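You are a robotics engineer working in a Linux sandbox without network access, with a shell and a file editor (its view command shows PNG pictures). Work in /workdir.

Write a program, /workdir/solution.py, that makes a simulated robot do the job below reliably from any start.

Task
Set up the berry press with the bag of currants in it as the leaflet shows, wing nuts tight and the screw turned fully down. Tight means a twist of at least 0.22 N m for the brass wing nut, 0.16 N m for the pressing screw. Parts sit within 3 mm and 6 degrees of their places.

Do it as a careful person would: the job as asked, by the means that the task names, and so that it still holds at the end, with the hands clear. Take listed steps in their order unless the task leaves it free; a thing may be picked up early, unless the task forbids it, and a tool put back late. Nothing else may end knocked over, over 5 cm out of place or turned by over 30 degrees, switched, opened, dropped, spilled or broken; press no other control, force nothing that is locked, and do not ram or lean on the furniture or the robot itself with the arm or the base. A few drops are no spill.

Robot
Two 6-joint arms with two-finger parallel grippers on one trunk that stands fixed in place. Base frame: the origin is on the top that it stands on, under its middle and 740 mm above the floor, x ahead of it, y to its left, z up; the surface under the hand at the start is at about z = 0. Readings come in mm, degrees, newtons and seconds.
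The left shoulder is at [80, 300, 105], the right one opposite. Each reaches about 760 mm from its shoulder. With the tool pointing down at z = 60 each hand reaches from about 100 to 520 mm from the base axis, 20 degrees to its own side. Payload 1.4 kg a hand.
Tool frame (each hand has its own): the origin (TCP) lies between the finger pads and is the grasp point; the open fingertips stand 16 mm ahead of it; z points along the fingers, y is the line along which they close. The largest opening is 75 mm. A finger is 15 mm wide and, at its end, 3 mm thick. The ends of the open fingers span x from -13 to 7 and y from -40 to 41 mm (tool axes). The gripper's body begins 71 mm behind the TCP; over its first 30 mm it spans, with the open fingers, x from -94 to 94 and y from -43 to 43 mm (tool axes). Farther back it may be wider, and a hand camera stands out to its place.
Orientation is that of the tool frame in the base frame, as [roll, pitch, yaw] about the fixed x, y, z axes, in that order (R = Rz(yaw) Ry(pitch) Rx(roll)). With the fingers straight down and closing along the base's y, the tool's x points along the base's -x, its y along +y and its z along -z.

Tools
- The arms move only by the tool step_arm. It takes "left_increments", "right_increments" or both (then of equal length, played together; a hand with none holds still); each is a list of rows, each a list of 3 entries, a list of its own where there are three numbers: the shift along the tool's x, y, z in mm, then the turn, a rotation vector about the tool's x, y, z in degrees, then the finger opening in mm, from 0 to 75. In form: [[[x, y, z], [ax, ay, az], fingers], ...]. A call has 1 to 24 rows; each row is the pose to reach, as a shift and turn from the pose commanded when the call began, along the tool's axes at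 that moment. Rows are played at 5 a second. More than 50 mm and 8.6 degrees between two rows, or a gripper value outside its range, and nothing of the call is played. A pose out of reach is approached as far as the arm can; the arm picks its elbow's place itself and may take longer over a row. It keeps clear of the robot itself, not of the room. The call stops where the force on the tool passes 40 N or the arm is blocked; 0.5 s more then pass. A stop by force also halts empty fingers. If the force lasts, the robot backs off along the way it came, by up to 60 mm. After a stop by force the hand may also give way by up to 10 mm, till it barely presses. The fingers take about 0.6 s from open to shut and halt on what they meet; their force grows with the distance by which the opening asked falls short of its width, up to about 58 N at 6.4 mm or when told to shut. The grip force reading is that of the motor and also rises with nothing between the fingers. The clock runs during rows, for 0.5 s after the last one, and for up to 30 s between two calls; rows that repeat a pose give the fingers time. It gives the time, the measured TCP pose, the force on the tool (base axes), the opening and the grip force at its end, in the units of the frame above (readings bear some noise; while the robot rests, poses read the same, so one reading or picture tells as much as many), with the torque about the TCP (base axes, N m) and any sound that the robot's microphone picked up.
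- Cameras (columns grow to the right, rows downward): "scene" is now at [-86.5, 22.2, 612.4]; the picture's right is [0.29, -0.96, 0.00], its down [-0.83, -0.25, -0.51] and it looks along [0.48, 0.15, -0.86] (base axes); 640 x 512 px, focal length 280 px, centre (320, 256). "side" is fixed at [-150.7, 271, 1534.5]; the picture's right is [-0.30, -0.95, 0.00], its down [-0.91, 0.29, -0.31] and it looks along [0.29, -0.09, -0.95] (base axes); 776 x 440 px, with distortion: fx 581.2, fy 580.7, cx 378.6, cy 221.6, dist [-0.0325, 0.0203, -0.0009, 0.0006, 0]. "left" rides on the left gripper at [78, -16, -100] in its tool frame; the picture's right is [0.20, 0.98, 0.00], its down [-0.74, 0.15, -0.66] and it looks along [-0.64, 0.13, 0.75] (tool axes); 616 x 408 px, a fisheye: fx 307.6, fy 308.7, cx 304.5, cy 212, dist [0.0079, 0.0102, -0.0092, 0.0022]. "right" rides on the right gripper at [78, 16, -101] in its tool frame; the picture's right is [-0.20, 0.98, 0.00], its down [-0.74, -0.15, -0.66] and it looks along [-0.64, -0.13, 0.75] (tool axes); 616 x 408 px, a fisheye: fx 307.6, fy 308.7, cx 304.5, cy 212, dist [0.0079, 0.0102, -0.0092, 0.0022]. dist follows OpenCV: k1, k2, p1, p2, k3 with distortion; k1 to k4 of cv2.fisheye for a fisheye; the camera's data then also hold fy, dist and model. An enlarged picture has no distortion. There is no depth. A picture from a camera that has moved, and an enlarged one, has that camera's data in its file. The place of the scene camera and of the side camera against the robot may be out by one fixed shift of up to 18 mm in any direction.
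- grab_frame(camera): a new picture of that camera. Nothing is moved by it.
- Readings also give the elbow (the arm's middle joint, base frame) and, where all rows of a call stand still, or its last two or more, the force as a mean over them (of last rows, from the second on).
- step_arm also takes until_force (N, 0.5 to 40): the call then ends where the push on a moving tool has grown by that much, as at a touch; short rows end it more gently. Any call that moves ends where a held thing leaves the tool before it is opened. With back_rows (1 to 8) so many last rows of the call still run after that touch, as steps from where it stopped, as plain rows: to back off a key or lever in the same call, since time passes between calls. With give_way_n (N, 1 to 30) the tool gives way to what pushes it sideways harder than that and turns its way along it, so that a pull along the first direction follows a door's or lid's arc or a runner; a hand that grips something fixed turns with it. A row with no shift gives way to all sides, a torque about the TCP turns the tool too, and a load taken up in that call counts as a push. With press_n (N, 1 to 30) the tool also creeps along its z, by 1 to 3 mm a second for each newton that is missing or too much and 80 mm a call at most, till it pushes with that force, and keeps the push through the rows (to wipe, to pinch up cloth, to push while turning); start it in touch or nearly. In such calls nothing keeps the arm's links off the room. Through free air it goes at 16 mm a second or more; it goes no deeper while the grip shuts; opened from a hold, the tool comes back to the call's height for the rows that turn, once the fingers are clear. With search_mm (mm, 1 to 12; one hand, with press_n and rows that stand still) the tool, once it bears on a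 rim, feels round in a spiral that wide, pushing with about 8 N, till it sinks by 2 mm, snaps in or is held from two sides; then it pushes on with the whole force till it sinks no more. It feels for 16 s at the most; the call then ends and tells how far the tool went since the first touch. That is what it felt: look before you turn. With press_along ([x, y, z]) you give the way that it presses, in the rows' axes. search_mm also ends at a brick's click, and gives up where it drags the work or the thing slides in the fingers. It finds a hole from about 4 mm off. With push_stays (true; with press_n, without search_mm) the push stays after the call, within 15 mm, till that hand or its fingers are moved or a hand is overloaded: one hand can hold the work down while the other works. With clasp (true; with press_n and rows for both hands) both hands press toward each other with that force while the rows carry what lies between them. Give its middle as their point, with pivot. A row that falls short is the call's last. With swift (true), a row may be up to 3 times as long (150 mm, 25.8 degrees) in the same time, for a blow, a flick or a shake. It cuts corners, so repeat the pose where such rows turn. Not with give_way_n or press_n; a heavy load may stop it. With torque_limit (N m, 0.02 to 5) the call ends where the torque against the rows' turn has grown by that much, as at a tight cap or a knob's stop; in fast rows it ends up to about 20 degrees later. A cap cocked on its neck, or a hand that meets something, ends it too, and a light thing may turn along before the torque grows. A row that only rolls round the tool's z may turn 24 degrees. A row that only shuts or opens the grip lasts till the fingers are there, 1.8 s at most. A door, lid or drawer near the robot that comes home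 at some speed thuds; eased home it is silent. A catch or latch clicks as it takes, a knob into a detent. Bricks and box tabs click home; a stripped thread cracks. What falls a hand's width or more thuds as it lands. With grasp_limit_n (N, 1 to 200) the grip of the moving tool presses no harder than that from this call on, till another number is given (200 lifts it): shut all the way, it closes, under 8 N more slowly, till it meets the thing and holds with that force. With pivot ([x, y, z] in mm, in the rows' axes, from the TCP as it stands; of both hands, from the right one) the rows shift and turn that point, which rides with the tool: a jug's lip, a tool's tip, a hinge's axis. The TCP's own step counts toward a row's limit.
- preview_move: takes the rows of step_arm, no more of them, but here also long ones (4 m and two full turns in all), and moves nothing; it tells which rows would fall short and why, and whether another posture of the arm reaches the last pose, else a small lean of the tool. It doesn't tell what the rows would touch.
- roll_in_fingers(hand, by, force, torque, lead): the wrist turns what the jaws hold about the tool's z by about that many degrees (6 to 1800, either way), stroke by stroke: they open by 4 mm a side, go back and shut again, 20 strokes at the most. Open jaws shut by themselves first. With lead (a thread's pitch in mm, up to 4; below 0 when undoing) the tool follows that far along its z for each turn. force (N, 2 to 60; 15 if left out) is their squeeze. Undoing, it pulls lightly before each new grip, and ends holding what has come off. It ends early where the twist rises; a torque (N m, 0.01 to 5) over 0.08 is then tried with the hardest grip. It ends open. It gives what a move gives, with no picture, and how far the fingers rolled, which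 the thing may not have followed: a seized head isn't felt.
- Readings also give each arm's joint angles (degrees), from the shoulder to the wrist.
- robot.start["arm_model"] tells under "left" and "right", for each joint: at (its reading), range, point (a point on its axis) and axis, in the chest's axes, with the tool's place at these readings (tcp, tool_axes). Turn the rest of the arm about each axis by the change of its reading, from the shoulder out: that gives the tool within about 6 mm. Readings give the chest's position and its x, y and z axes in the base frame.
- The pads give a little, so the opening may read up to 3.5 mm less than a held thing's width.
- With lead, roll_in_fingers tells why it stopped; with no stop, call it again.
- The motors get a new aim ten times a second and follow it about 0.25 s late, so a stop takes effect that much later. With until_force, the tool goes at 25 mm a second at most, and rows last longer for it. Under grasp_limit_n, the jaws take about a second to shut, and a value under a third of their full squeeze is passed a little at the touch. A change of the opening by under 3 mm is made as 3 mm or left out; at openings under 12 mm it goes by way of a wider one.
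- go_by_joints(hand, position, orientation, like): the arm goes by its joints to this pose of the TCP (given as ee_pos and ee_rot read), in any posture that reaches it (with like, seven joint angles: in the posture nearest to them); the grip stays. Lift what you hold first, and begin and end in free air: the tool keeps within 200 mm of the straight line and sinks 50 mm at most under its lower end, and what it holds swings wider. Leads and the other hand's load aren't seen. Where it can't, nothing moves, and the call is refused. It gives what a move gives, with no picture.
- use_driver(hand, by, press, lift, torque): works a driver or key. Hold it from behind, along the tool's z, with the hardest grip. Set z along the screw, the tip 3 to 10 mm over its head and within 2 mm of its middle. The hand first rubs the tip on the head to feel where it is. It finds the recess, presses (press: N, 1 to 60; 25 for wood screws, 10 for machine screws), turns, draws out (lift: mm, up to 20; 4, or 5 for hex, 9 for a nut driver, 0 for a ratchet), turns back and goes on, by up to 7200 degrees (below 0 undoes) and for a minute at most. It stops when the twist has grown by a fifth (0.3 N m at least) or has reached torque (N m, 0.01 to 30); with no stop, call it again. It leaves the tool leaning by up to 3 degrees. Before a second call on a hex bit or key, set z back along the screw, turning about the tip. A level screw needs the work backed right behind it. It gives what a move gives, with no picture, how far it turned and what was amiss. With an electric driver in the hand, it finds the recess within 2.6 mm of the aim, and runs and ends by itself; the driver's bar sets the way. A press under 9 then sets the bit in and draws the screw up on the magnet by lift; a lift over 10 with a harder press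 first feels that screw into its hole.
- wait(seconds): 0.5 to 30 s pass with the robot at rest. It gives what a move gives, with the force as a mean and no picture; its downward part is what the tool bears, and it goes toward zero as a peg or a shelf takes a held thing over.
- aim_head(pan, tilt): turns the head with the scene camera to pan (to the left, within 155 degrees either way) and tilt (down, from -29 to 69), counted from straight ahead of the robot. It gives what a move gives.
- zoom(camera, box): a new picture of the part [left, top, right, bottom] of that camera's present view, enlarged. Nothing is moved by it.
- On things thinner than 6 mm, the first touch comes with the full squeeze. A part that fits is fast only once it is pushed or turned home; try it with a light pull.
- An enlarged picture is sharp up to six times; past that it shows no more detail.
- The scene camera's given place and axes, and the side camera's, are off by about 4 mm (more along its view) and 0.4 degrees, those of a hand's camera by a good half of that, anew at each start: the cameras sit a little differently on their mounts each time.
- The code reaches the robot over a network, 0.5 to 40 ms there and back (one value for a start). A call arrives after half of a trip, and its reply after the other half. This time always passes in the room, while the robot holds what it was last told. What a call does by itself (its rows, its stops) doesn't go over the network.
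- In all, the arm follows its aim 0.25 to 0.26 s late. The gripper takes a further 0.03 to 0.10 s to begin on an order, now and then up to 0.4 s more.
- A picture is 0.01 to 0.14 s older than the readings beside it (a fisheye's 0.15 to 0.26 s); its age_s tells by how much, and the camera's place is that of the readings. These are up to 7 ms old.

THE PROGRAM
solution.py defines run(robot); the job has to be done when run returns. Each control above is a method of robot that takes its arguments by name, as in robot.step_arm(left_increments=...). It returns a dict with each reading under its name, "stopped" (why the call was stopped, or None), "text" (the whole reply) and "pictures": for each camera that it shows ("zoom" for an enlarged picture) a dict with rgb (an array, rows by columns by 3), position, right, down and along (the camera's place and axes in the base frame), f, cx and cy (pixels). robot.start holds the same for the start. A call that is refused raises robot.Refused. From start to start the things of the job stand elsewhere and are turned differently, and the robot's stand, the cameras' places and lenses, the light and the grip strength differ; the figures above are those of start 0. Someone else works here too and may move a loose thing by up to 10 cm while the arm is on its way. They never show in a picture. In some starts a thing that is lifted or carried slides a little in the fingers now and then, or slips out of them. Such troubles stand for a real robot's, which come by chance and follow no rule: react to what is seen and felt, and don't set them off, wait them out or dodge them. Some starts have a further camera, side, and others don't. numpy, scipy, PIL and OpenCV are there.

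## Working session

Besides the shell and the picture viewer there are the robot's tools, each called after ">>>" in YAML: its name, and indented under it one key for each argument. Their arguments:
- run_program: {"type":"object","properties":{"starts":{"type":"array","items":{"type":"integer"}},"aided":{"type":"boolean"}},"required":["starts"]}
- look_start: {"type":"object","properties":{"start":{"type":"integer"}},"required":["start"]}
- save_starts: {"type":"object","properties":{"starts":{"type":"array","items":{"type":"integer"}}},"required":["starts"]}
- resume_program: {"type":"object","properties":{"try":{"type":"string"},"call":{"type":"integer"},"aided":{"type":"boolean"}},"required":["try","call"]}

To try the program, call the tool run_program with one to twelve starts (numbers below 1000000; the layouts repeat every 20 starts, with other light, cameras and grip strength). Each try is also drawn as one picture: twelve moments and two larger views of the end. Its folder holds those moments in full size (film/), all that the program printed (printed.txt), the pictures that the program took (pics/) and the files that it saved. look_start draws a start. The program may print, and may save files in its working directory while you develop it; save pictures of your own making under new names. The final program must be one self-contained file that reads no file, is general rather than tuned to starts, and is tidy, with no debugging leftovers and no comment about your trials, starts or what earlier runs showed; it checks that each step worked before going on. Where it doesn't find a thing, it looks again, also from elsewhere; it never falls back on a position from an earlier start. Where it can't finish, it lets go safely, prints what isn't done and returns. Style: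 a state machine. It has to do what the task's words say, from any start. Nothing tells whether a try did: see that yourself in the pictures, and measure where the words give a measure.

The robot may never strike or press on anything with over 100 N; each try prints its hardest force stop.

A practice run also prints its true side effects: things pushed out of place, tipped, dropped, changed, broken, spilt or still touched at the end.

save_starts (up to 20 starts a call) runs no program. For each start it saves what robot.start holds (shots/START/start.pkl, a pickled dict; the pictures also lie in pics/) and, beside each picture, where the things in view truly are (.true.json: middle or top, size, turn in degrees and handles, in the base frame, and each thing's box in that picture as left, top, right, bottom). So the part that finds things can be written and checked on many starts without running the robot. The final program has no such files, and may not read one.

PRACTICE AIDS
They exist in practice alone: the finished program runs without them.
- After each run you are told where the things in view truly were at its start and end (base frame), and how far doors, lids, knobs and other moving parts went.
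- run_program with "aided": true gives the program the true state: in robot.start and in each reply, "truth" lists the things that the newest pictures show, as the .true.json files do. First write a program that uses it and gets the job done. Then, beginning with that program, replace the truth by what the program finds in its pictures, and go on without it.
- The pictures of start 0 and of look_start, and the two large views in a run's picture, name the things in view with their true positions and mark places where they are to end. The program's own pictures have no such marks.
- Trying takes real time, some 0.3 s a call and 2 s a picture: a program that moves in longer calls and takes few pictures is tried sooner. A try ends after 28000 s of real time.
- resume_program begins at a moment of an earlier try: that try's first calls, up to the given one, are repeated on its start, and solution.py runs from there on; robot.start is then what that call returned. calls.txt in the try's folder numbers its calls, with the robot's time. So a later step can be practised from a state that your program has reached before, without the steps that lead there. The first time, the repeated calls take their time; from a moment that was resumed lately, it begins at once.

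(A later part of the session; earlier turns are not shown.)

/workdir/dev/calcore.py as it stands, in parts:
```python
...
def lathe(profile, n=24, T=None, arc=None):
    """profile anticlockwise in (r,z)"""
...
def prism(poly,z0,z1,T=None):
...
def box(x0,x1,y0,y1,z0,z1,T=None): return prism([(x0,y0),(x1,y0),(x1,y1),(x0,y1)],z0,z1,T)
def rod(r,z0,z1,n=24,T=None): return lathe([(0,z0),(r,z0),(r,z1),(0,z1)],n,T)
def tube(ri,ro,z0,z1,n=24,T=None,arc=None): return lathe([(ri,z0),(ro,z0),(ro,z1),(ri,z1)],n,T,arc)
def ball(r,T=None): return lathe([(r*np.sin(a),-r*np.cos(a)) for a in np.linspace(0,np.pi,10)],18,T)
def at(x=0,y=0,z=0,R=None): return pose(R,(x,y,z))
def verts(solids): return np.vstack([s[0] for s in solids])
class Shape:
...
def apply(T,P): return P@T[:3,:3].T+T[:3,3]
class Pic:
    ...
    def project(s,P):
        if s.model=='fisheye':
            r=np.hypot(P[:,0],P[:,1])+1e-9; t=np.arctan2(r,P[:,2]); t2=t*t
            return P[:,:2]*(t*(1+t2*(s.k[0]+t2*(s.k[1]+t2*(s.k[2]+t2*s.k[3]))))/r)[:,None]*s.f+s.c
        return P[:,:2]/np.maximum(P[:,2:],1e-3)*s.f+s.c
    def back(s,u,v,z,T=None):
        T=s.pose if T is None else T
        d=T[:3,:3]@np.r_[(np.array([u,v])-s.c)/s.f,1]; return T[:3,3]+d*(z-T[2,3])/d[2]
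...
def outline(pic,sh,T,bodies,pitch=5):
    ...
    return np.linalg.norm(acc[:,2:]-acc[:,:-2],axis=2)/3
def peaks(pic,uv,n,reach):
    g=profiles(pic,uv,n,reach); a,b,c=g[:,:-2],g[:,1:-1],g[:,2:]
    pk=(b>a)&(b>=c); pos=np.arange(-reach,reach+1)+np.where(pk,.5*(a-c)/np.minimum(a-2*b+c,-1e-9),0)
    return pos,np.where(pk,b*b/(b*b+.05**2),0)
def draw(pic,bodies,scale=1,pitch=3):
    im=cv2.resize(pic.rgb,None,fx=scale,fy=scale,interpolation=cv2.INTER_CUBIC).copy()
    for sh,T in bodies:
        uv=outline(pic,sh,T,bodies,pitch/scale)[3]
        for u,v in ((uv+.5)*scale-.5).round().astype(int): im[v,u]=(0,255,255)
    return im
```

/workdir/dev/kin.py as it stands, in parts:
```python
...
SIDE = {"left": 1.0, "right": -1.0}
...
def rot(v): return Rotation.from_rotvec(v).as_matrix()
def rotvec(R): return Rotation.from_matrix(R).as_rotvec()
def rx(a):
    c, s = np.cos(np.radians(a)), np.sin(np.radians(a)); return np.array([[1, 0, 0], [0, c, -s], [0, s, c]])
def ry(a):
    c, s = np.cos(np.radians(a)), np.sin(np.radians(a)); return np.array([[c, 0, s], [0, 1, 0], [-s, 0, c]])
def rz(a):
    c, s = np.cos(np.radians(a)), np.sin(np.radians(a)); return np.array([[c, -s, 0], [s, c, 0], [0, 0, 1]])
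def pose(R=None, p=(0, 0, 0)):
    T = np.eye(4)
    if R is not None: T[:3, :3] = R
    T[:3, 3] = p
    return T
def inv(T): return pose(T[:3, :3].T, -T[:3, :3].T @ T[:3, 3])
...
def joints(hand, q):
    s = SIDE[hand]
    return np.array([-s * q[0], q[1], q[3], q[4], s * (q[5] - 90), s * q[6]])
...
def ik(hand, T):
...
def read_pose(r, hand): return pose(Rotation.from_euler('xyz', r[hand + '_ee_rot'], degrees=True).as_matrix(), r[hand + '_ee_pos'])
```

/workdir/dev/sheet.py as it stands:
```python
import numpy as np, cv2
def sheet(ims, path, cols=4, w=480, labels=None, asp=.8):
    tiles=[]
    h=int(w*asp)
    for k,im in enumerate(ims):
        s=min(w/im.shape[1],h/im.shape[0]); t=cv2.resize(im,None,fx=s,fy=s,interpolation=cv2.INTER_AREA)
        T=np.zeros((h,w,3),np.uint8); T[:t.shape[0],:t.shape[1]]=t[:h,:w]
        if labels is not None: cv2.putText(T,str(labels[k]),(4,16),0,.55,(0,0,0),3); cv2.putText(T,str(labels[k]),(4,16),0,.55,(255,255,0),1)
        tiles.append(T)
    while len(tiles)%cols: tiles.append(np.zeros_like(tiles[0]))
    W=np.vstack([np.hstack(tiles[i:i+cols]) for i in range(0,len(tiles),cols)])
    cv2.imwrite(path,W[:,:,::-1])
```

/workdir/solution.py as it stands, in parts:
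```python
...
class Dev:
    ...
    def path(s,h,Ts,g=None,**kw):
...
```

```bash
cd /workdir; cat > dev/calshapes.py <<'EOF'
from calcore import *
def sym(poly): return [(x,y) for x,y in poly]+[(-x,y) for x,y in poly[::-1]]
MODELS={}
def model(**p):
    def f(fn): MODELS[fn.__name__]=(fn,p); return fn
    return f
@model(px=60,py=120,pz=8,Ro=90,Ri=86,zr=24,zf=12,Rc=53,zc=8,post=100,rb=12,zb=40,rp=8,zs=145,rt=5.5,zt=175,ch=1.2,sw=17,swi=13,sl=108,zsp=22,zb0=8)
def base(px,py,pz,Ro,Ri,zr,zf,Rc,zc,post,rb,zb,rp,zs,rt,zt,ch,sw,swi,sl,zsp,zb0):
    a=np.degrees(np.arcsin(swi/Ri))
    S=[box(-px,px,-py,py,0,pz),lathe([(0,zb0-2),(Ri+1,zb0-2),(Ri+1,zf),(Rc,zf),(Rc,zc+.0),(0,zc+.0)],64),tube(Ri,Ro,zb0,zr,60,arc=(-180+a,180-a)),
       box(-sl,-Ri+3,-sw,sw,zb0,zf),box(-sl,-Ri,swi,sw,zb0,zsp),box(-sl,-Ri,-sw,-swi,zb0,zsp)]
    for s in (1,-1):
        S.append(lathe([(0,pz),(rb,pz),(rb,zb),(rp,zb),(rp,zs),(rt,zs),(rt,zt-ch),(rt-ch,zt),(0,zt)],24,at(0,s*post)))
    return S
@model(Ro=50,Ri=42,h=16,w=5,sp=25,w2=5,l0=45,l1=36)
def grid(Ro,Ri,h,w,sp,w2,l0,l1):
    return [tube(Ri,Ro,0,h,48),box(-l0,l0,-w,w,.2,h-.2),box(-l1,l1,sp-w2,sp+w2,.2,h-.2),box(-l1,l1,-sp-w2,-sp+w2,.2,h-.2)]
@model(Ri=53,Ro=60,w=9.5,h=90,Rb=62,Rbi=60.5,z1=22,z2=60,bh=18,Rl=71,ri=4.2,ro=7.5,la=0.5,lb=9.5,lh=8,da=22.5,ba=87,lx=0)
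def half(Ri,Ro,w,h,Rb,Rbi,z1,z2,bh,Rl,ri,ro,la,lb,lh,da,ba,lx):
    S=[box(Ri,Ro,-w,w,0,h,pose(rz(da*(k-3.5)))) for k in range(8)]
    for z in (z1,z2):
        S+=[tube(Rbi,Rb,z,z+bh,30,arc=(-ba,ba)),tube(ri,ro,z+la,z+la+lh,T=at(lx,-Rl)),tube(ri,ro,z+lb,z+lb+lh,T=at(lx,Rl))]
    return S
@model(R=51.5,h=8,rk=17,hk=28)
def disc(R,h,rk,hk): return [lathe([(0,0),(R,0),(R,h),(rk,h),(rk,hk),(0,hk)],48)]
@model(R=47,h=48,Rb=47,rn=7,hn=55,rk=8,hk=73,zm=10)
def bag(R,h,Rb,rn,hn,rk,hk,zm): return [lathe([(0,0),(Rb,0),(R,zm),(R,h),(rn,hn),(rk,hk),(0,hk)],48)]
@model(L=100,re=14,rh=6,he=16,w=9,hb=16,Rc=17,rc=8,hc=18,z0=0.0)
def yoke(L,re,rh,he,w,hb,Rc,rc,hc,z0):
    S=[tube(rc,Rc,0,hc,32)]
    for s in (0,180): S+=[tube(rh,re,z0,he,32,pose(rz(s))@at(L)),box(Rc-4,L-re+4,-w,w,z0+.1,hb-.1,pose(rz(s)))]
    return S
@model(ri=6,ro=10.5,h=12,t=2.5,x0=9,zl=1,x1=19,z1=8,x2=22,z2=20,x3=17,z3=22,zi=11)
def nut(ri,ro,h,t,x0,zl,x1,z1,x2,z2,x3,z3,zi):
    return [tube(ri,ro,0,h)]+[prism([(x0,zl),(x1,z1),(x2,z2),(x3,z3),(x0,zi)],-t,t,pose(rz(s)@rx(90))) for s in (0,180)]
@model(r=7,L=66,rh=11.5,H=86,zb=76,rb=5.5,xb=52,rball=8.5,ch=1.5)
def screw(r,L,rh,H,zb,rb,xb,rball,ch):
    return [lathe([(0,0),(r-ch,0),(r,ch),(r,L),(rh,L),(rh,H),(0,H)]),rod(rb,-xb,xb,T=at(0,0,zb,ry(90))),ball(rball,at(xb,0,zb)),ball(rball,at(-xb,0,zb))]
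@model(r=3.3,L=62,rh=7.5,H=82,ch=1.5)
def pin(r,L,rh,H,ch): return [lathe([(0,0),(r,0),(r,L),(rh,L),(rh,H-ch),(rh-ch,H),(0,H)])]
@model(a=42,b=55,h=40,yh=28,rh=8,xp=28,yp=-38,rp=4.5)
def holder(a,b,h,yh,rh,xp,yp,rp):
    return [box(-a,a,-b,b,0,h),rod(rh,h-.2,h+.1,T=at(0,yh)),rod(rp,h-.2,h+.1,T=at(xp,yp)),rod(rp,h-.2,h+.1,T=at(-xp,yp))]
@model(x0=-36,x1=36,y=100,h=2,R=36,H=20)
def foot(x0,x1,y,h,R,H): return [box(x0,x1,-y,y,0,h)]
import json,os
def params(n):
    p=dict(MODELS[n][1]); f=f'/workdir/dev/p_{n}.json'
    if os.path.exists(f): p.update({k:v for k,v in json.load(open(f)).items() if k in p})
    return p
def make(n): return Shape(MODELS[n][0](**params(n)))
def tw(x): return pose(rot(np.array(x[3:])/100),x[:3])
def ray_align(pic,sh,T,bodies,reach=40,pitch=6,yaws=(0,)):
    """image shift search; returns shifted T"""
    best=None
    for yaw in yaws:
        U=T@pose(rz(yaw)); a,b,w,uv,n=outline(pic,sh,U,bodies+[(sh,U)],pitch)
        if len(uv)<10: continue
        R=int(reach*1.45); pos,s=peaks(pic,uv,n,R); s=cv2.dilate(s.astype(np.float32),np.ones((1,3))); s=cv2.GaussianBlur(s,(7,1),1.2)
        g=np.arange(-reach,reach+1,2); G=np.stack(np.meshgrid(g,g),-1).reshape(-1,2)
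        sc=s[np.arange(len(uv))[None],np.round(G@n.T).astype(int)+R].mean(1); k=sc.argmax()
        if best is None or sc[k]>best[0]: best=(sc[k],G[k],U,apply(U,sh.V).mean(0))
    if best is None: return 0,T
    sc,d,U,c=best
    return sc,pose(None,np.r_[d/pic.f*c[2],0])@U
def bundle(name,views,free,sigmas=(6,4,2.5,1.5,1,1,.8,.8),P=None,psig=3,pitch=4,verbose=True,fn=None):
    """views: dicts with pic,T (cam<-body),occ. Each has a free pose."""
    fn=fn or MODELS[name][0]; P=P or params(name); P0=dict(P)
    for sg in sigmas:
        sh=Shape(fn(**P)); dV=[(verts(fn(**{**P,k:P[k]+.01}))-sh.V)/.01 for k in free]
        blocks=[]
        for v in views:
            pic,T=v['pic'],v['T']; a,b,w,uv,n=outline(pic,sh,T,[(sh,T)]+v.get('occ',[]),pitch)
            Pb=sh.V[a]*(1-w)+sh.V[b]*w; Pc=apply(T,Pb)
            g=np.stack([((pic.project(Pc+e*.01)-uv)*n).sum(1)/.01 for e in np.eye(3)],1)@T[:3,:3]
            Jp=np.c_[g,np.cross(Pb,g)/100]; Js=np.stack([(g*(d[a]*(1-w)+d[b]*w)).sum(1) for d in dV],1) if free else np.zeros((len(g),0))
            pos,s=peaks(pic,uv,n,int(3*sg+2)); blocks.append((Jp,Js,pos,s))
        nf=len(free); x=np.zeros(nf+6*len(views))
        for it in range(6):
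            H=np.eye(len(x))/400; H[:nf,:nf]=np.eye(nf)/psig**2; B=-H@x; B[:nf]-=np.array([P[k]-P0[k] for k in free])/psig**2
            for i,(Jp,Js,pos,s) in enumerate(blocks):
                idx=np.r_[np.arange(nf),nf+6*i+np.arange(6)]; J=np.c_[Js,Jp]; r=pos-(J@x[idx])[:,None]
                k=s*np.exp(-.5*(r/sg)**2); W=k.sum(1)+1e-9; m=(k*r).sum(1)/W; W=W/(W+.15)
                views[i]['q']=(np.max(s*(abs(r)<1.2),1)).mean() if len(W) else 0
                W=W/max(sg,1)**2; H[np.ix_(idx,idx)]+=J.T@(J*W[:,None]); B[idx]+=J.T@(W*m)
                if 'up' in views[i]:
                    u=views[i]['T'][:3,:3].T@views[i]['up']; r=np.array([-u[1],u[0]])*100-x[idx[nf+3:nf+5]]; w=1/views[i]['upsig']**2
                    H[idx[nf+3:nf+5],idx[nf+3:nf+5]]+=w; B[idx[nf+3:nf+5]]+=w*r
            x+=np.linalg.solve(H,B)
        for k,d in zip(free,x): P[k]+=d
        for i,v in enumerate(views): v['T']=v['T']@tw(x[nf+6*i:nf+6*i+6])
    if verbose:
        sd=np.sqrt(np.diag(np.linalg.inv(H)))
        print(name,' '.join(f'{k}={P[k]:.2f}'+('?' if e>.3 else '') for k,e in zip(free,sd))); print('  q',np.array([v['q'] for v in views]))
    return P
EOF
cat > dev/c1.py <<'EOF'
from calshapes import *
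from sheet import sheet
L=pickle.load(open('/workdir/runs/004_start0/log.pkl','rb'))
sh=make('base'); W=at(352,145)
views=[]
for i,(t,c,p,r) in enumerate(L):
    if t=='base' and c in('scene','side'):
        pic=Pic(p); sc,T=ray_align(pic,sh,inv(pic.pose)@W,[],70); views.append(dict(pic=pic,T=T,i=i,up=pic.pose[2,:3],upsig=.5)); print(i,sc)
bundle('base',views,[],sigmas=(8,6,4))
P=bundle('base',views,[k for k in params('base') if k not in('py',)])
json.dump(P,open('/workdir/dev/p_base.json','w'))
sh=make('base')
for v in views: print((v['pic'].pose@v['T'])[:3,3],np.degrees(rotvec((v['pic'].pose@v['T'])[:3,:3])))
sheet([draw(v['pic'],[(sh,v['T'])],1.5) for v in views[:2]],'/workdir/m.png',2,960)
EOF
cd dev; time python3 c1.py
```

```text
11 0.24238786
23 0.25964072
34 0.19689883
45 0.45066494
base 
  q [0.25 0.27 0.27 0.32]
base px=61.25 pz=-0.07 Ro=86.01 Ri=85.73 zr=18.73 zf=18.36 Rc=51.94 zc=10.05 post=96.65 rb=10.54 zb=25.30 rp=8.56 zs=147.70 rt=5.45 zt=163.36 ch=0.11 sw=14.77 swi=14.81 sl=112.69 zsp=30.52 zb0=18.72
  q [0.55 0.54 0.51 0.56]
[348.25 163.86  31.32] [ 1.52 -3.71  0.45]
[346.48 168.54  25.93] [ 1.31 -3.76  0.93]
[348.36 158.38  34.36] [ 1.46 -3.83  0.51]
[349.14 158.58  31.75] [ 0.75 -0.99 -1.07]
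real	0m2.114s
user	0m3.471s
sys	0m0.284s
```

View /workdir/m.png

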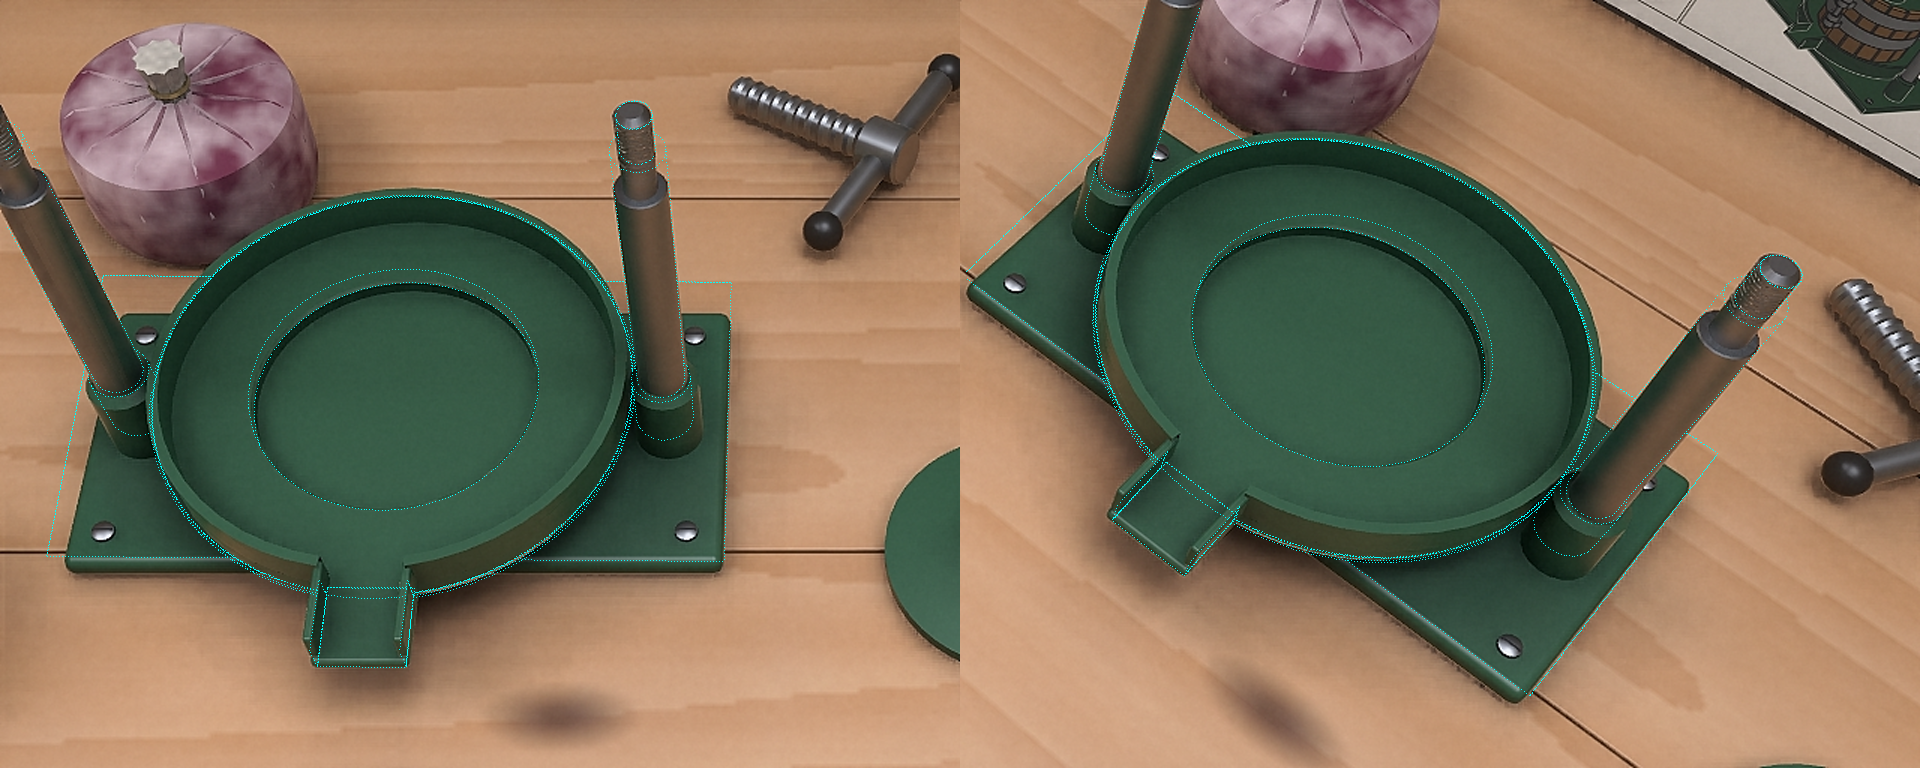

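```bash
cd /workdir/dev; cat > c2.py <<'EOF'
from calshapes import *
L=pickle.load(open('/workdir/runs/004_start0/log.pkl','rb'))
p=Pic(L[11][2]); B=lambda u,v,z:p.back(u/1.5,v/1.5,z)
print('plate',B(560,572,0),B(66,568,3),B(722,568,3),[ (B(560,560,z),B(715,314,z)) for z in (6,8)])
print('bolts',B(103,531,9),B(686,531,9),B(694,336,9),B(146,336,9))
def circ(pts,z):
    P=np.array([B(u,v,z)[:2] for u,v in pts]); x=np.linalg.lstsq(np.c_[2*P,np.ones(len(P))],(P**2).sum(1),rcond=None)[0]; return np.r_[x[:2],np.sqrt(x[2]+x[0]**2+x[1]**2)]
for z in (20,30,40): print(z,'rim',circ([(410,188),(148,400),(633,385),(500,546)],z),'rec',circ([(400,282),(254,400),(539,385),(390,510)],z),'floorfar',B(410,223,z),B(400,291,z))
for z in (20,40,60,140,160,180): print(z,B(632,113,z),B(641,188,z),B(662,398,z))
for z in (20,30): print('spout',B(312,660,z),B(408,660,z),B(304,640,z+10),B(320,556,z+10))
EOF
python3 c2.py
```

```text
plate [298.42 105.86   0.  ] [298.12 288.22   3.  ] [298.34  45.53   3.  ] [(array([299.89, 105.21,   6.  ]), array([416.01,  51.98,   6.  ])), (array([298.62, 104.86,   8.  ]), array([414.36,  51.81,   8.  ]))]
bolts [310.54 274.94   9.  ] [310.74  58.95   9.  ] [402.44  59.62   9.  ] [402.24 275.63   9.  ]
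20 rim [376.92 172.87  92.76] rec [366.6  170.38  53.98] floorfar [451.11 174.95  20.  ] [415.91 174.9   20.  ]
30 rim [369.14 169.95  91.2 ] rec [359.   167.51  53.07] floorfar [442.08 172.    30.  ] [407.47 171.95  30.  ]
40 rim [361.36 167.03  89.63] rec [351.39 164.63  52.16] floorfar [433.05 169.04  40.  ] [399.03 168.99  40.  ]
20 [511.73  89.11  20.  ] [469.96  83.12  20.  ] [363.72  69.49  20.  ]
40 [491.62  86.1   40.  ] [451.26  80.32  40.  ] [348.61  67.14  40.  ]
60 [471.51  83.09  60.  ] [432.57  77.51  60.  ] [333.5   64.79  60.  ]
140 [391.08  71.05 140.  ] [357.77  66.28 140.  ] [273.06  55.4  140.  ]
160 [370.97  68.04 160.  ] [339.07  63.47 160.  ] [257.95  53.06 160.  ]
180 [350.86  65.03 180.  ] [320.38  60.66 180.  ] [242.84  50.71 180.  ]
spout [249.58 186.46  20.  ] [249.62 152.88  20.  ] [251.89 187.18  30.  ] [286.3  186.33  30.  ]
spout [243.96 183.31  30.  ] [243.99 150.29  30.  ] [246.13 183.96  40.  ] [279.95 183.13  40.  ]
```

```bash
cd /workdir/dev; rm p_base.json; python3 - <<'EOF'
s=open('calshapes.py').read()
a=s.index('@model(px=60'); b=s.index('@model(Ro=50')
s=s[:a]+'''@model(px=59,py=121,pz=7,Ro=88.5,Ri=83.5,zr=46,zf=32.5,Rc=53,zc=27.5,post=100,rb=12.5,zb=30,rp=9,zs=141.5,rt=6,zt=174,ch=1.5,sw=17,swi=13,sl=114,zsp=43,zb0=24,zs0=28,bx=46,by=108,br=4.5,bz=8.5)
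def base(px,py,pz,Ro,Ri,zr,zf,Rc,zc,post,rb,zb,rp,zs,rt,zt,ch,sw,swi,sl,zsp,zb0,zs0,bx,by,br,bz):
    a=np.degrees(np.arcsin(swi/Ri))
    S=[box(-px,px,-py,py,0,pz),lathe([(0,zb0+.2),(Ri+2,zb0+.2),(Ri+2,zf),(Rc,zf),(Rc,zc+.0),(0,zc+.0)],64),tube(Ri,Ro,zb0,zr,60,arc=(-180+a,180-a)),
       box(-sl,-Ri+3,-sw,sw,zs0,zf-.1),box(-sl,-Ri,swi,sw,zf-.1,zsp),box(-sl,-Ri,-sw,-swi,zf-.1,zsp)]
    for s in (1,-1):
        S.append(lathe([(0,pz),(rb,pz),(rb,zb),(rp,zb),(rp,zs),(rt,zs),(rt,zt-ch),(rt-ch,zt),(0,zt)],24,at(0,s*post)))
        S+=[lathe([(0,bz-1),(br,bz-1),(br*.6,bz-.6),(0,bz-.5)],16,at(bx*t,by*s)) for t in (1,-1)]
    return S
'''+s[b:]
open('calshapes.py','w').write(s)
EOF
sed -i 's/W=at(352,145)/W=at(356,165)/; s/sigmas=(8,6,4))/sigmas=(6,4,3))/; s/not in(.py.,)\])/not in("py",)],sigmas=(3,2,1.5,1,1,.8,.8))/' c1.py; python3 c1.py
```

```text
11 0.51845306
23 0.4248466
34 0.4340782
45 0.5298854
base 
  q [0.53 0.53 0.37 0.59]
base px=58.18 pz=8.27 Ro=86.62 Ri=82.64 zr=48.98 zf=33.39 Rc=52.45 zc=28.33 post=99.73 rb=12.78 zb=39.89 rp=8.85 zs=142.60 rt=5.84 zt=173.25 ch=1.45 sw=16.77 swi=14.00 sl=114.09 zsp=47.26 zb0=30.98 zs0=32.81 bx=45.77 by=107.75 br=4.09 bz=11.40
  q [0.81 0.81 0.77 0.83]
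[356.52 167.03  -0.08] [ 0.34 -0.32  0.36]
[352.27 169.85  -2.64] [0.34 0.03 0.39]
[358.53 163.32   0.68] [ 0.25 -0.5   0.48]
[352.23 157.63   4.41] [ 0.06 -0.1  -0.32]
```

View /workdir/m.png

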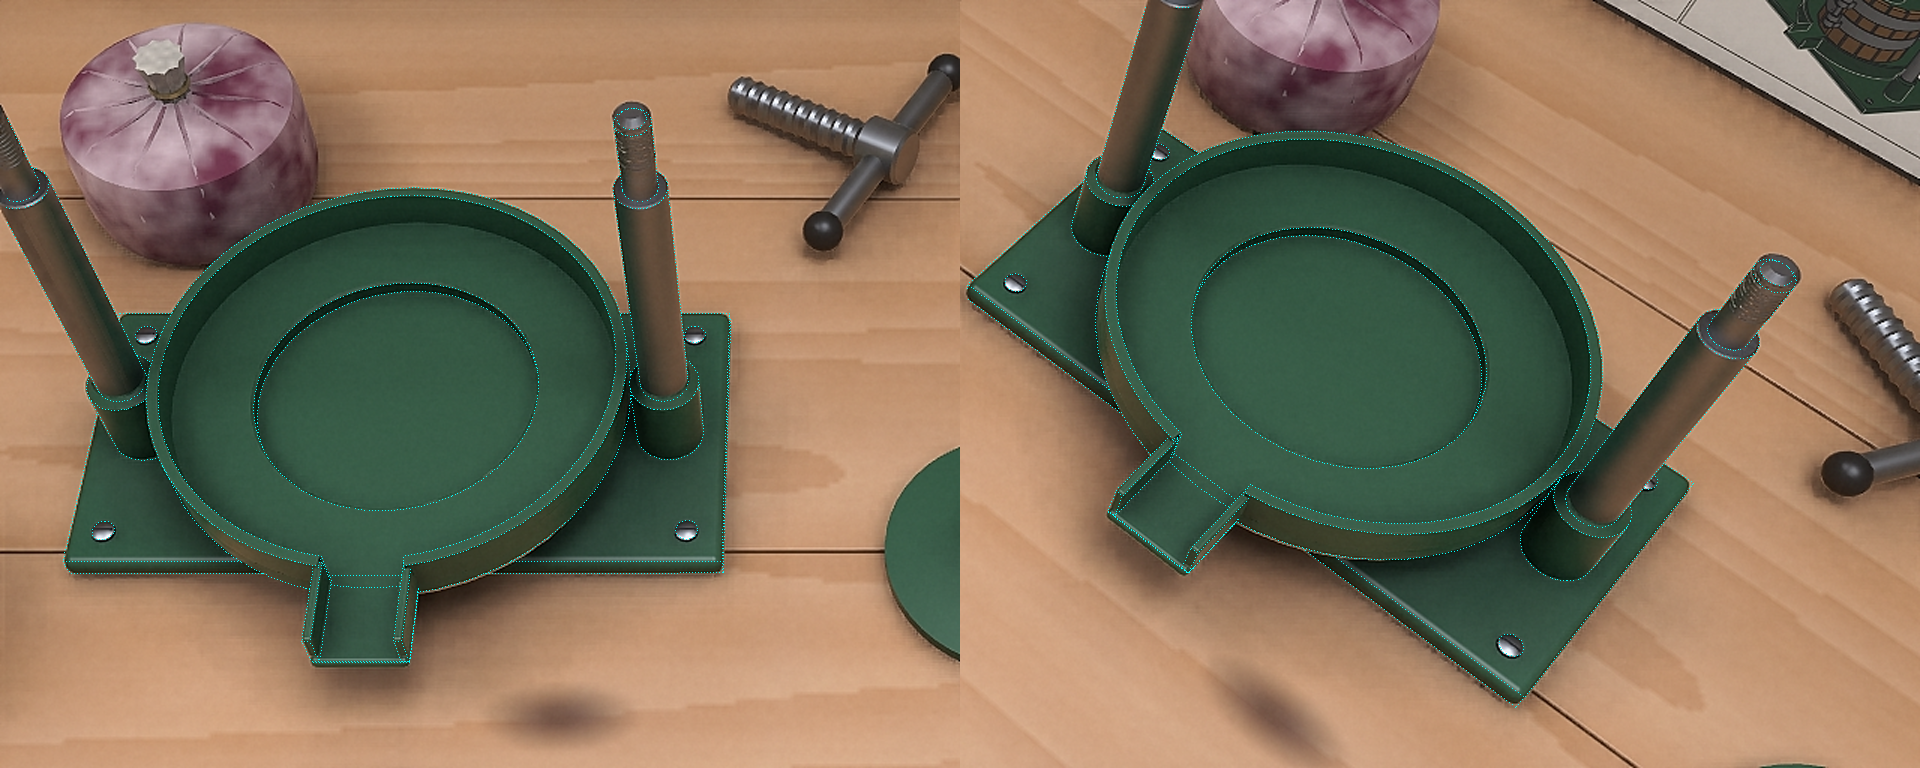

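```bash
cd /workdir/dev; cat > c3.py <<'EOF'
from calshapes import *
from sheet import sheet
L=pickle.load(open('/workdir/runs/004_start0/log.pkl','rb'))
sh=make('base'); W=at(352,150)
grip=Shape([prism([(-60,-75),(-20,-75),(8,16),(-14,16)],s*37-(0 if s>0 else 25),s*37+(25 if s>0 else 0),pose(rx(90))) for s in (1,-1)]+[box(-90,-10,-75,75,-100,-68)])
views=[]
for i,(t,c,p,r) in enumerate(L):
    if t=='base' and c in('scene','side'):
        pic=Pic(p); sc,T=ray_align(pic,sh,inv(pic.pose)@W,[],70); views.append(dict(pic=pic,T=T,i=i,up=pic.pose[2,:3],upsig=.5))
    elif t=='base':
        pic=Pic(p); occ=[(grip,inv(pic.pose)@read_pose(r,c))]
        sc,T=ray_align(pic,sh,inv(pic.pose)@W,occ,50,yaws=(-4,-2,0,2,4)); views.append(dict(pic=pic,T=T,i=i,occ=occ))
bundle('base',views,[],sigmas=(6,6,4,3,2,1.5))
views=[v for v in views if v['q']>.45]
P=bundle('base',views,[k for k in params('base') if k not in("post",)],sigmas=(2,1.5,1,1,.8,.8),P={**params('base'),'post':100})
json.dump(P,open('/workdir/dev/p_base.json','w'))
sh=make('base')
for v in views:
    t,c,p,r=L[v['i']]
    if c in SIDE:
        Tr=read_pose(r,c); Tt=W@inv(v['T'])@inv(v['pic'].pose)@Tr; q=joints(c,r[c+'_joint angles'])
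        print(c,q,Tt[:3,3]-Tr[:3,3],np.degrees(rotvec(Tt[:3,:3]@Tr[:3,:3].T)),'dq',ik(c,Tt)-ik(c,Tr))
sheet([draw(v['pic'],[(sh,v['T'])]+v['occ'],1) for v in views[4::4]],'/workdir/m.png',4,480,asp=1)
EOF
python3 c3.py
```

```text
base 
  q [0.81 0.81 0.77 0.83 0.63 0.67 0.66 0.69 0.68 0.67 0.64 0.63 0.66 0.65 0.64 0.63 0.66 0.59]
base px=58.46 py=121.21 pz=8.15 Ro=86.82 Ri=82.87 zr=48.80 zf=33.38 Rc=52.74 zc=27.88 rb=12.77 zb=39.74 rp=8.78 zs=142.31 rt=5.76 zt=174.58 ch=0.00 sw=16.55 swi=14.19 sl=114.92 zsp=45.71 zb0=30.73 zs0=35.82? bx=46.11 by=108.02 br=3.30 bz=9.84
  q [0.8  0.81 0.77 0.83 0.67 0.67 0.69 0.71 0.7  0.69 0.67 0.68 0.69 0.68 0.66 0.68 0.7  0.64]
left [-31.7 -23.2  98.5  79.8   0.2 -99.4] [ 0.28  5.14 -4.33] [0.71 1.7  1.75] dq [ 1.01  1.03 -0.35  1.14  0.05  0.79]
left [-31.9 -23.1  98.4  79.8   0.3 -74.5] [ 0.03  4.55 -4.19] [0.61 1.59 1.53] dq [ 1.08  0.89 -0.12  0.91 -0.1   0.54]
left [-31.6 -23.   98.2  79.7   0.2 -39.9] [ 0.01  4.33 -3.18] [0.52 1.56 1.41] dq [ 1.28  0.84 -0.17  0.93 -0.27  0.26]
left [-31.2 -22.9  98.3  79.6   0.   -0.3] [ 0.4   5.69 -2.82] [0.51 1.42 1.61] dq [ 1.72  0.56  0.03  0.89 -0.3   0.01]
left [-30.5 -22.9  98.1  79.8  -0.3  39. ] [ 0.17  5.32 -4.11] [0.73 1.13 1.46] dq [1.19 0.17 0.55 0.62 0.17 0.22]
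left [-30.5 -23.   98.4  79.7  -0.3  74.1] [ 0.44  5.45 -4.98] [0.87 1.06 1.42] dq [0.98 0.08 0.66 0.61 0.38 0.31]
left [-30.3 -23.2  98.5  79.7  -0.4  99. ] [-0.51  5.54 -5.49] [1.04 1.02 1.08] dq [ 0.72 -0.03  0.69  0.74  0.5   0.17]
right [ 56.5  16.4  61.7  77.   -0.  -99.3] [ 3.88 -4.47 -7.78] [-0.23 -1.2  -1.35] dq [-0.16 -2.02  4.6  -3.04 -1.53 -0.6 ]
right [ 56.6  16.8  61.1  77.1   0.2 -75. ] [ 5.52 -3.12 -6.35] [-0.23 -0.95 -1.32] dq [-0.39 -1.22  3.17 -2.28 -1.22 -0.45]
right [ 56.8  16.9  60.8  77.1   0.1 -40.3] [ 7.   -0.42 -5.32] [-0.05 -0.74 -1.72] dq [-0.48 -0.36  1.85 -1.85 -1.11 -0.84]
right [57.  17.1 60.5 77.4 -0.  -0.6] [ 6.7   2.69 -2.65] [-0.26 -0.72 -1.53] dq [-0.18  1.03 -0.68 -0.52 -1.24 -0.9 ]
right [57.1 17.4 60.1 77.7 -0.  39.6] [ 3.2   5.22 -1.5 ] [-0.49 -0.81 -1.54] dq [ 0.62  1.59 -1.66  0.06 -1.76 -1.56]
right [57.4 17.2 60.5 77.7 -0.1 74.2] [ 0.48  5.11 -1.6 ] [-0.46 -0.57 -1.46] dq [ 0.92  1.39 -1.37  0.11 -1.65 -1.86]
right [57.3 16.5 61.8 77.  -0.1 99.3] [-2.35  5.53 -3.01] [-0.52 -0.67 -1.25] dq [ 1.4   0.84 -0.24 -0.48 -1.87 -2.06]
```

View /workdir/m.png

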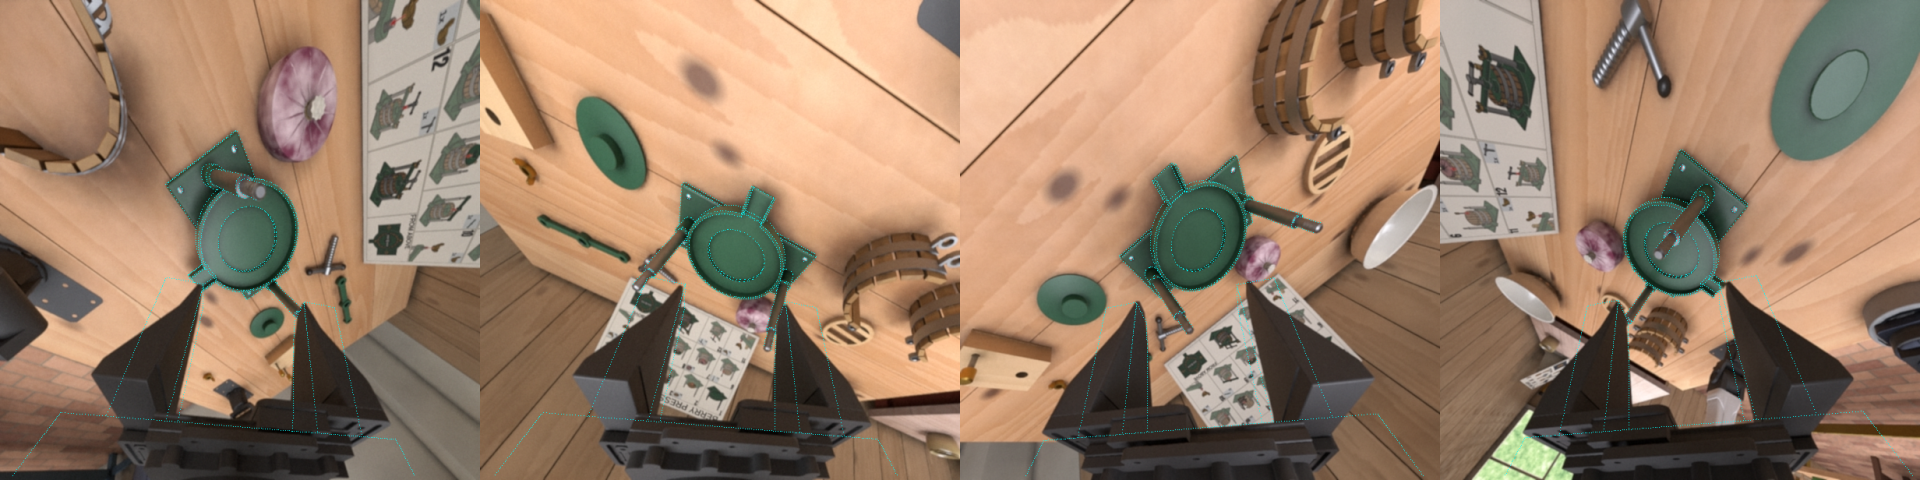

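```bash
cd /workdir/dev; cat > c4.py <<'EOF'
from calshapes import *
from sheet import sheet
L=pickle.load(open('/workdir/runs/004_start0/log.pkl','rb'))
grip=Shape([prism([(-60,-75),(-20,-75),(8,16),(-14,16)],s*37-(0 if s>0 else 25),s*37+(25 if s>0 else 0),pose(rx(90))) for s in (1,-1)]+[box(-90,-10,-75,75,-100,-68)])
def scr(c,yaw):
    R=rz(yaw)@rx(86); return pose(R,np.array(c)-R@[0,0,43])
def hf(x,y,yaw): return at(x,y,0,rz(yaw+180))@at(-26.5)
INST={'grid':[('grid',at(413,452,0,rz(-98)))],'half':[('halfa',hf(258,351,93)),('halfb',hf(253,495,85))],'disc':[('disc',at(298,-83))],'bag':[('bag',at(484,250))],
 'yoke':[('yoke',at(535,-211,0,rz(-88)))],'nut':[('nuta',at(68,-123,0,rz(105))),('nutb',at(414,-279,0,rz(6)))],'screw':[('screw',scr((510,-7,10),-31))],
 'holder':[('holder',at(291,-245,0,rz(-80)))],'pin':[('holder',at(248,-223,6)),('holder',at(258,-279,6))]}
FIX={'grid':['h'],'half':['h'],'disc':['R'],'bag':['hk'],'yoke':['L','z0'],'nut':['x2'],'screw':['H'],'holder':['b'],'pin':['H']}
ims=[]
for name in sys.argv[1:]:
    sh=make(name); views=[]
    for tag,W in INST[name]:
        for i,(t,c,p,r) in enumerate(L):
            if t!=tag: continue
            pic=Pic(p); occ=[(grip,inv(pic.pose)@read_pose(r,c))] if c in SIDE else []
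            if name=='pin': occ.append((Shape([box(-42,42,-55,55,0,40)]),inv(pic.pose)@INST['holder'][0][1]))
            off={'scene':(4,19,0),'side':(0,10,0),'left':(0,-3,3),'right':(-3,0,4)}[c]
            T0=inv(pic.pose)@at(*off)@W
            sc,T=ray_align(pic,sh,T0,occ[:1] if name!='pin' else [],int(pic.f[0]*13/T0[2,3]),yaws=(-3,0,3),pitch=4)
            if name=='pin': occ[-1]=(occ[-1][0],T@inv(T0)@occ[-1][1])
            v=dict(pic=pic,T=T,i=i,occ=occ)
            if name!='screw': v.update(up=pic.pose[2,:3],upsig=2.5 if c in SIDE else .3)
            views.append(v)
    bundle(name,views,[],sigmas=(6,4,3))
    views=sorted(views,key=lambda v:-v['q'])[:max(4,int(len(views)*.7))]
    P=bundle(name,views,[k for k in params(name) if k not in FIX[name]],sigmas=(4,3,2,1.5,1,1,.8,.8),psig=1.5,pitch=3)
    json.dump(P,open(f'/workdir/dev/p_{name}.json','w')); sh=make(name)
    print([v['i'] for v in views])
    for kind in (('scene',),SIDE):
        v=[v for v in views if L[v['i']][1] in kind]
        if v:
            v=v[0]; im=draw(v['pic'],[(sh,v['T'])],2); uv=v['pic'].project(apply(v['T'],sh.V))*2; a=np.maximum(uv.min(0)-15,0).astype(int); b=(uv.max(0)+15).astype(int)
            im=im[a[1]:b[1],a[0]:b[0]]; ims.append(im)
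sheet(ims,'/workdir/m.png',6,320,asp=1)
EOF
python3 c4.py grid half disc bag yoke nut screw holder pin
```

```text
Traceback (most recent call last):
  File "/workdir/dev/c4.py", line 27, in <module>
    bundle(name,views,[],sigmas=(6,4,3))
    ~~~~~~^^^^^^^^^^^^^^^^^^^^^^^^^^^^^^
  File "/workdir/dev/calshapes.py", line 78, in bundle
    pos,s=peaks(pic,uv,n,int(3*sg+2)); blocks.append((Jp,Js,pos,s))
          ~~~~~^^^^^^^^^^^^^^^^^^^^^^
  File "/workdir/dev/calcore.py", line 99, in peaks
    g=profiles(pic,uv,n,reach); a,b,c=g[:,:-2],g[:,1:-1],g[:,2:]
  File "/workdir/dev/calcore.py", line 96, in profiles
    acc=acc+cv2.remap(pic.img,m[...,0],m[...,1],cv2.INTER_LINEAR,borderMode=cv2.BORDER_REPLICATE)
            ~~~~~~~~~^^^^^^^^^^^^^^^^^^^^^^^^^^^^^^^^^^^^^^^^^^^^^^^^^^^^^^^^^^^^^^^^^^^^^^^^^^^^
cv2.error: OpenCV(4.12.0) /io/opencv/modules/imgproc/src/imgwarp.cpp:1703: error: (-215:Assertion failed) !_map1.empty() in function 'remap'
```

View /workdir/m.png

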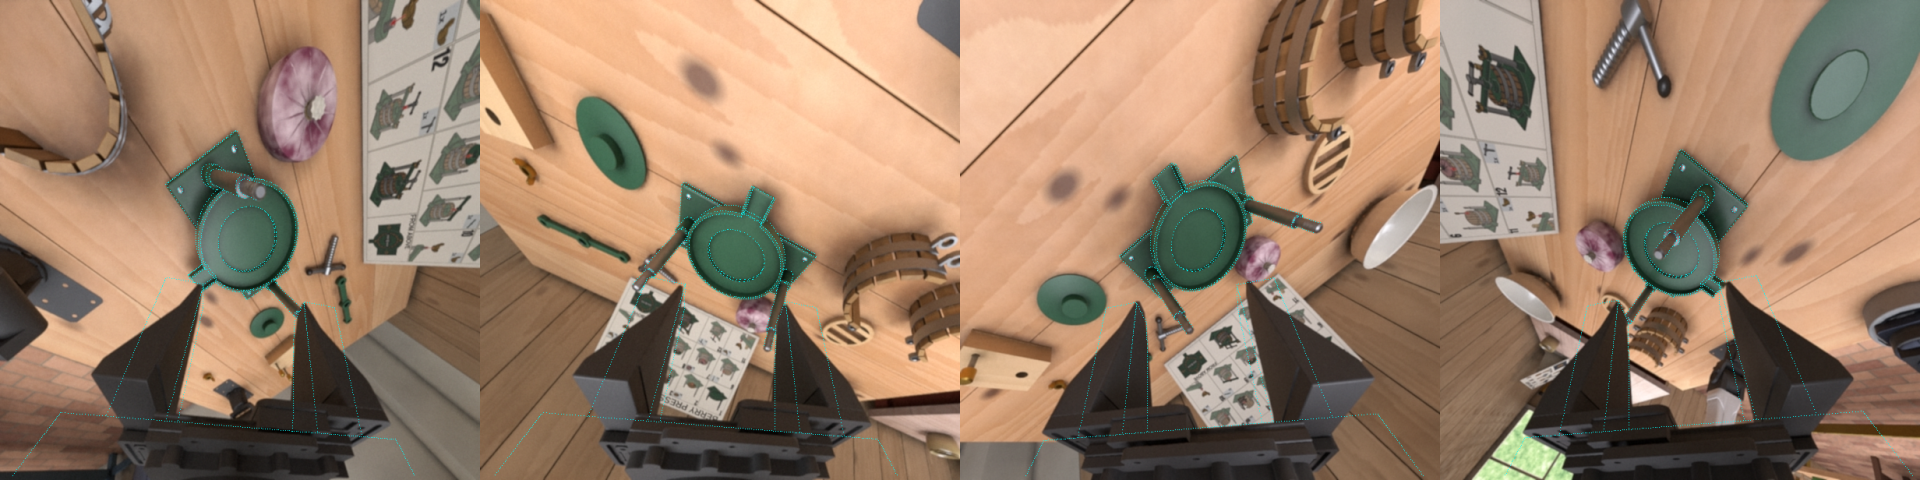

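```bash
cd /workdir/dev; sed -i 's/^            views.append(v)$/            if sc>0.1: views.append(v)/' c4.py; sed -i 's/^def peaks(pic,uv,n,reach):/def peaks(pic,uv,n,reach):\n    if not len(uv): return np.zeros((0,1)),np.zeros((0,1))/' calcore.py; python3 c4.py grid half disc bag yoke nut screw holder pin
```

```text
grid 
  q [0.38 0.47 0.46 0.33 0.34 0.21]
grid Ro=53.21 Ri=44.29 w=5.52 sp=29.94 w2=5.53 l0=53.03 l1=34.78
  q [0.74 0.77 0.69 0.73]
[13, 35, 1, 48]
half 
  q [0.5  0.58 0.35 0.6  0.64 0.58 0.55 0.39 0.33 0.62 0.58 0.56 0.55]
half Ri=53.75 Ro=60.21 w=9.47 Rb=62.53 Rbi=60.67 z1=23.91 z2=60.11 bh=19.09 Rl=72.80 ri=5.21 ro=5.25 la=-3.80 lb=7.59 lh=12.86 da=22.33 ba=88.82 lx=0.17
  q [0.72 0.76 0.73 0.62 0.77 0.73 0.65 0.66 0.64]
[52, 37, 36, 54, 14, 58, 60, 62, 56]
disc 
  q [0.59 0.61 0.62 0.58 0.49 0.55 0.63]
disc h=5.16 rk=18.55 hk=24.79
  q [0.74 0.82 0.83 0.84]
[88, 28, 17, 5]
bag 
  q [0.59 0.59 0.56 0.63 0.48 0.6  0.61]
bag R=50.13 h=45.74 Rb=51.15 rn=8.46 hn=59.16? rk=9.94 zm=10.16?
  q [0.81 0.67 0.68 0.67]
[38, 68, 66, 16]
yoke 
  q [0.36 0.33 0.29 0.48 0.69 0.53 0.69]
yoke re=13.92 rh=6.43 he=13.53 w=8.45 hb=13.19 Rc=16.97 rc=8.60 hc=17.05
  q [0.77 0.77 0.86 0.88]
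[94, 90, 92, 40]
nut 
  q [0.72 0.54 0.65 0.72 0.39 0.51 0.53 0.71 0.56 0.63 0.63 0.32 0.39 0.34]
nut ri=6.52 ro=11.15 h=12.54 t=2.32 x0=8.96 zl=-2.46 x1=22.02 z1=11.74 z2=20.75 x3=15.54 z3=21.38 zi=10.89?
  q [0.87 0.87 0.81 0.86 0.78 0.79 0.76 0.83 0.7 ]
[7, 41, 8, 30, 31, 42, 20, 19, 100]
screw 
  q [0.54 0.48 0.5  0.59 0.39 0.41 0.3 ]
screw r=7.65 L=68.08 rh=11.88 zb=76.88 rb=5.88 xb=49.56 rball=8.17 ch=1.80
  q [0.76 0.85 0.85 0.84]
[43, 9, 32, 21]
holder 
  q [0.75 0.77 0.75 0.84 0.73 0.67 0.6 ]
holder a=41.87 h=34.96 yh=29.07 rh=8.60 xp=28.01 yp=-37.99 rp=4.31
  q [0.86 0.86 0.86 0.86]
[44, 22, 10, 33]
pin 
  q [0.65 0.7  0.74 0.86 0.72 0.63 0.79 0.75 0.66 0.78 0.84 0.73 0.63 0.85]
pin r=3.59 L=64.31 rh=7.49 ch=-0.08
  q [0.9  0.8  0.92 0.83 0.84 0.84 0.62 0.76 0.74]
[44, 118, 44, 118, 33, 10, 33, 114, 114]
```

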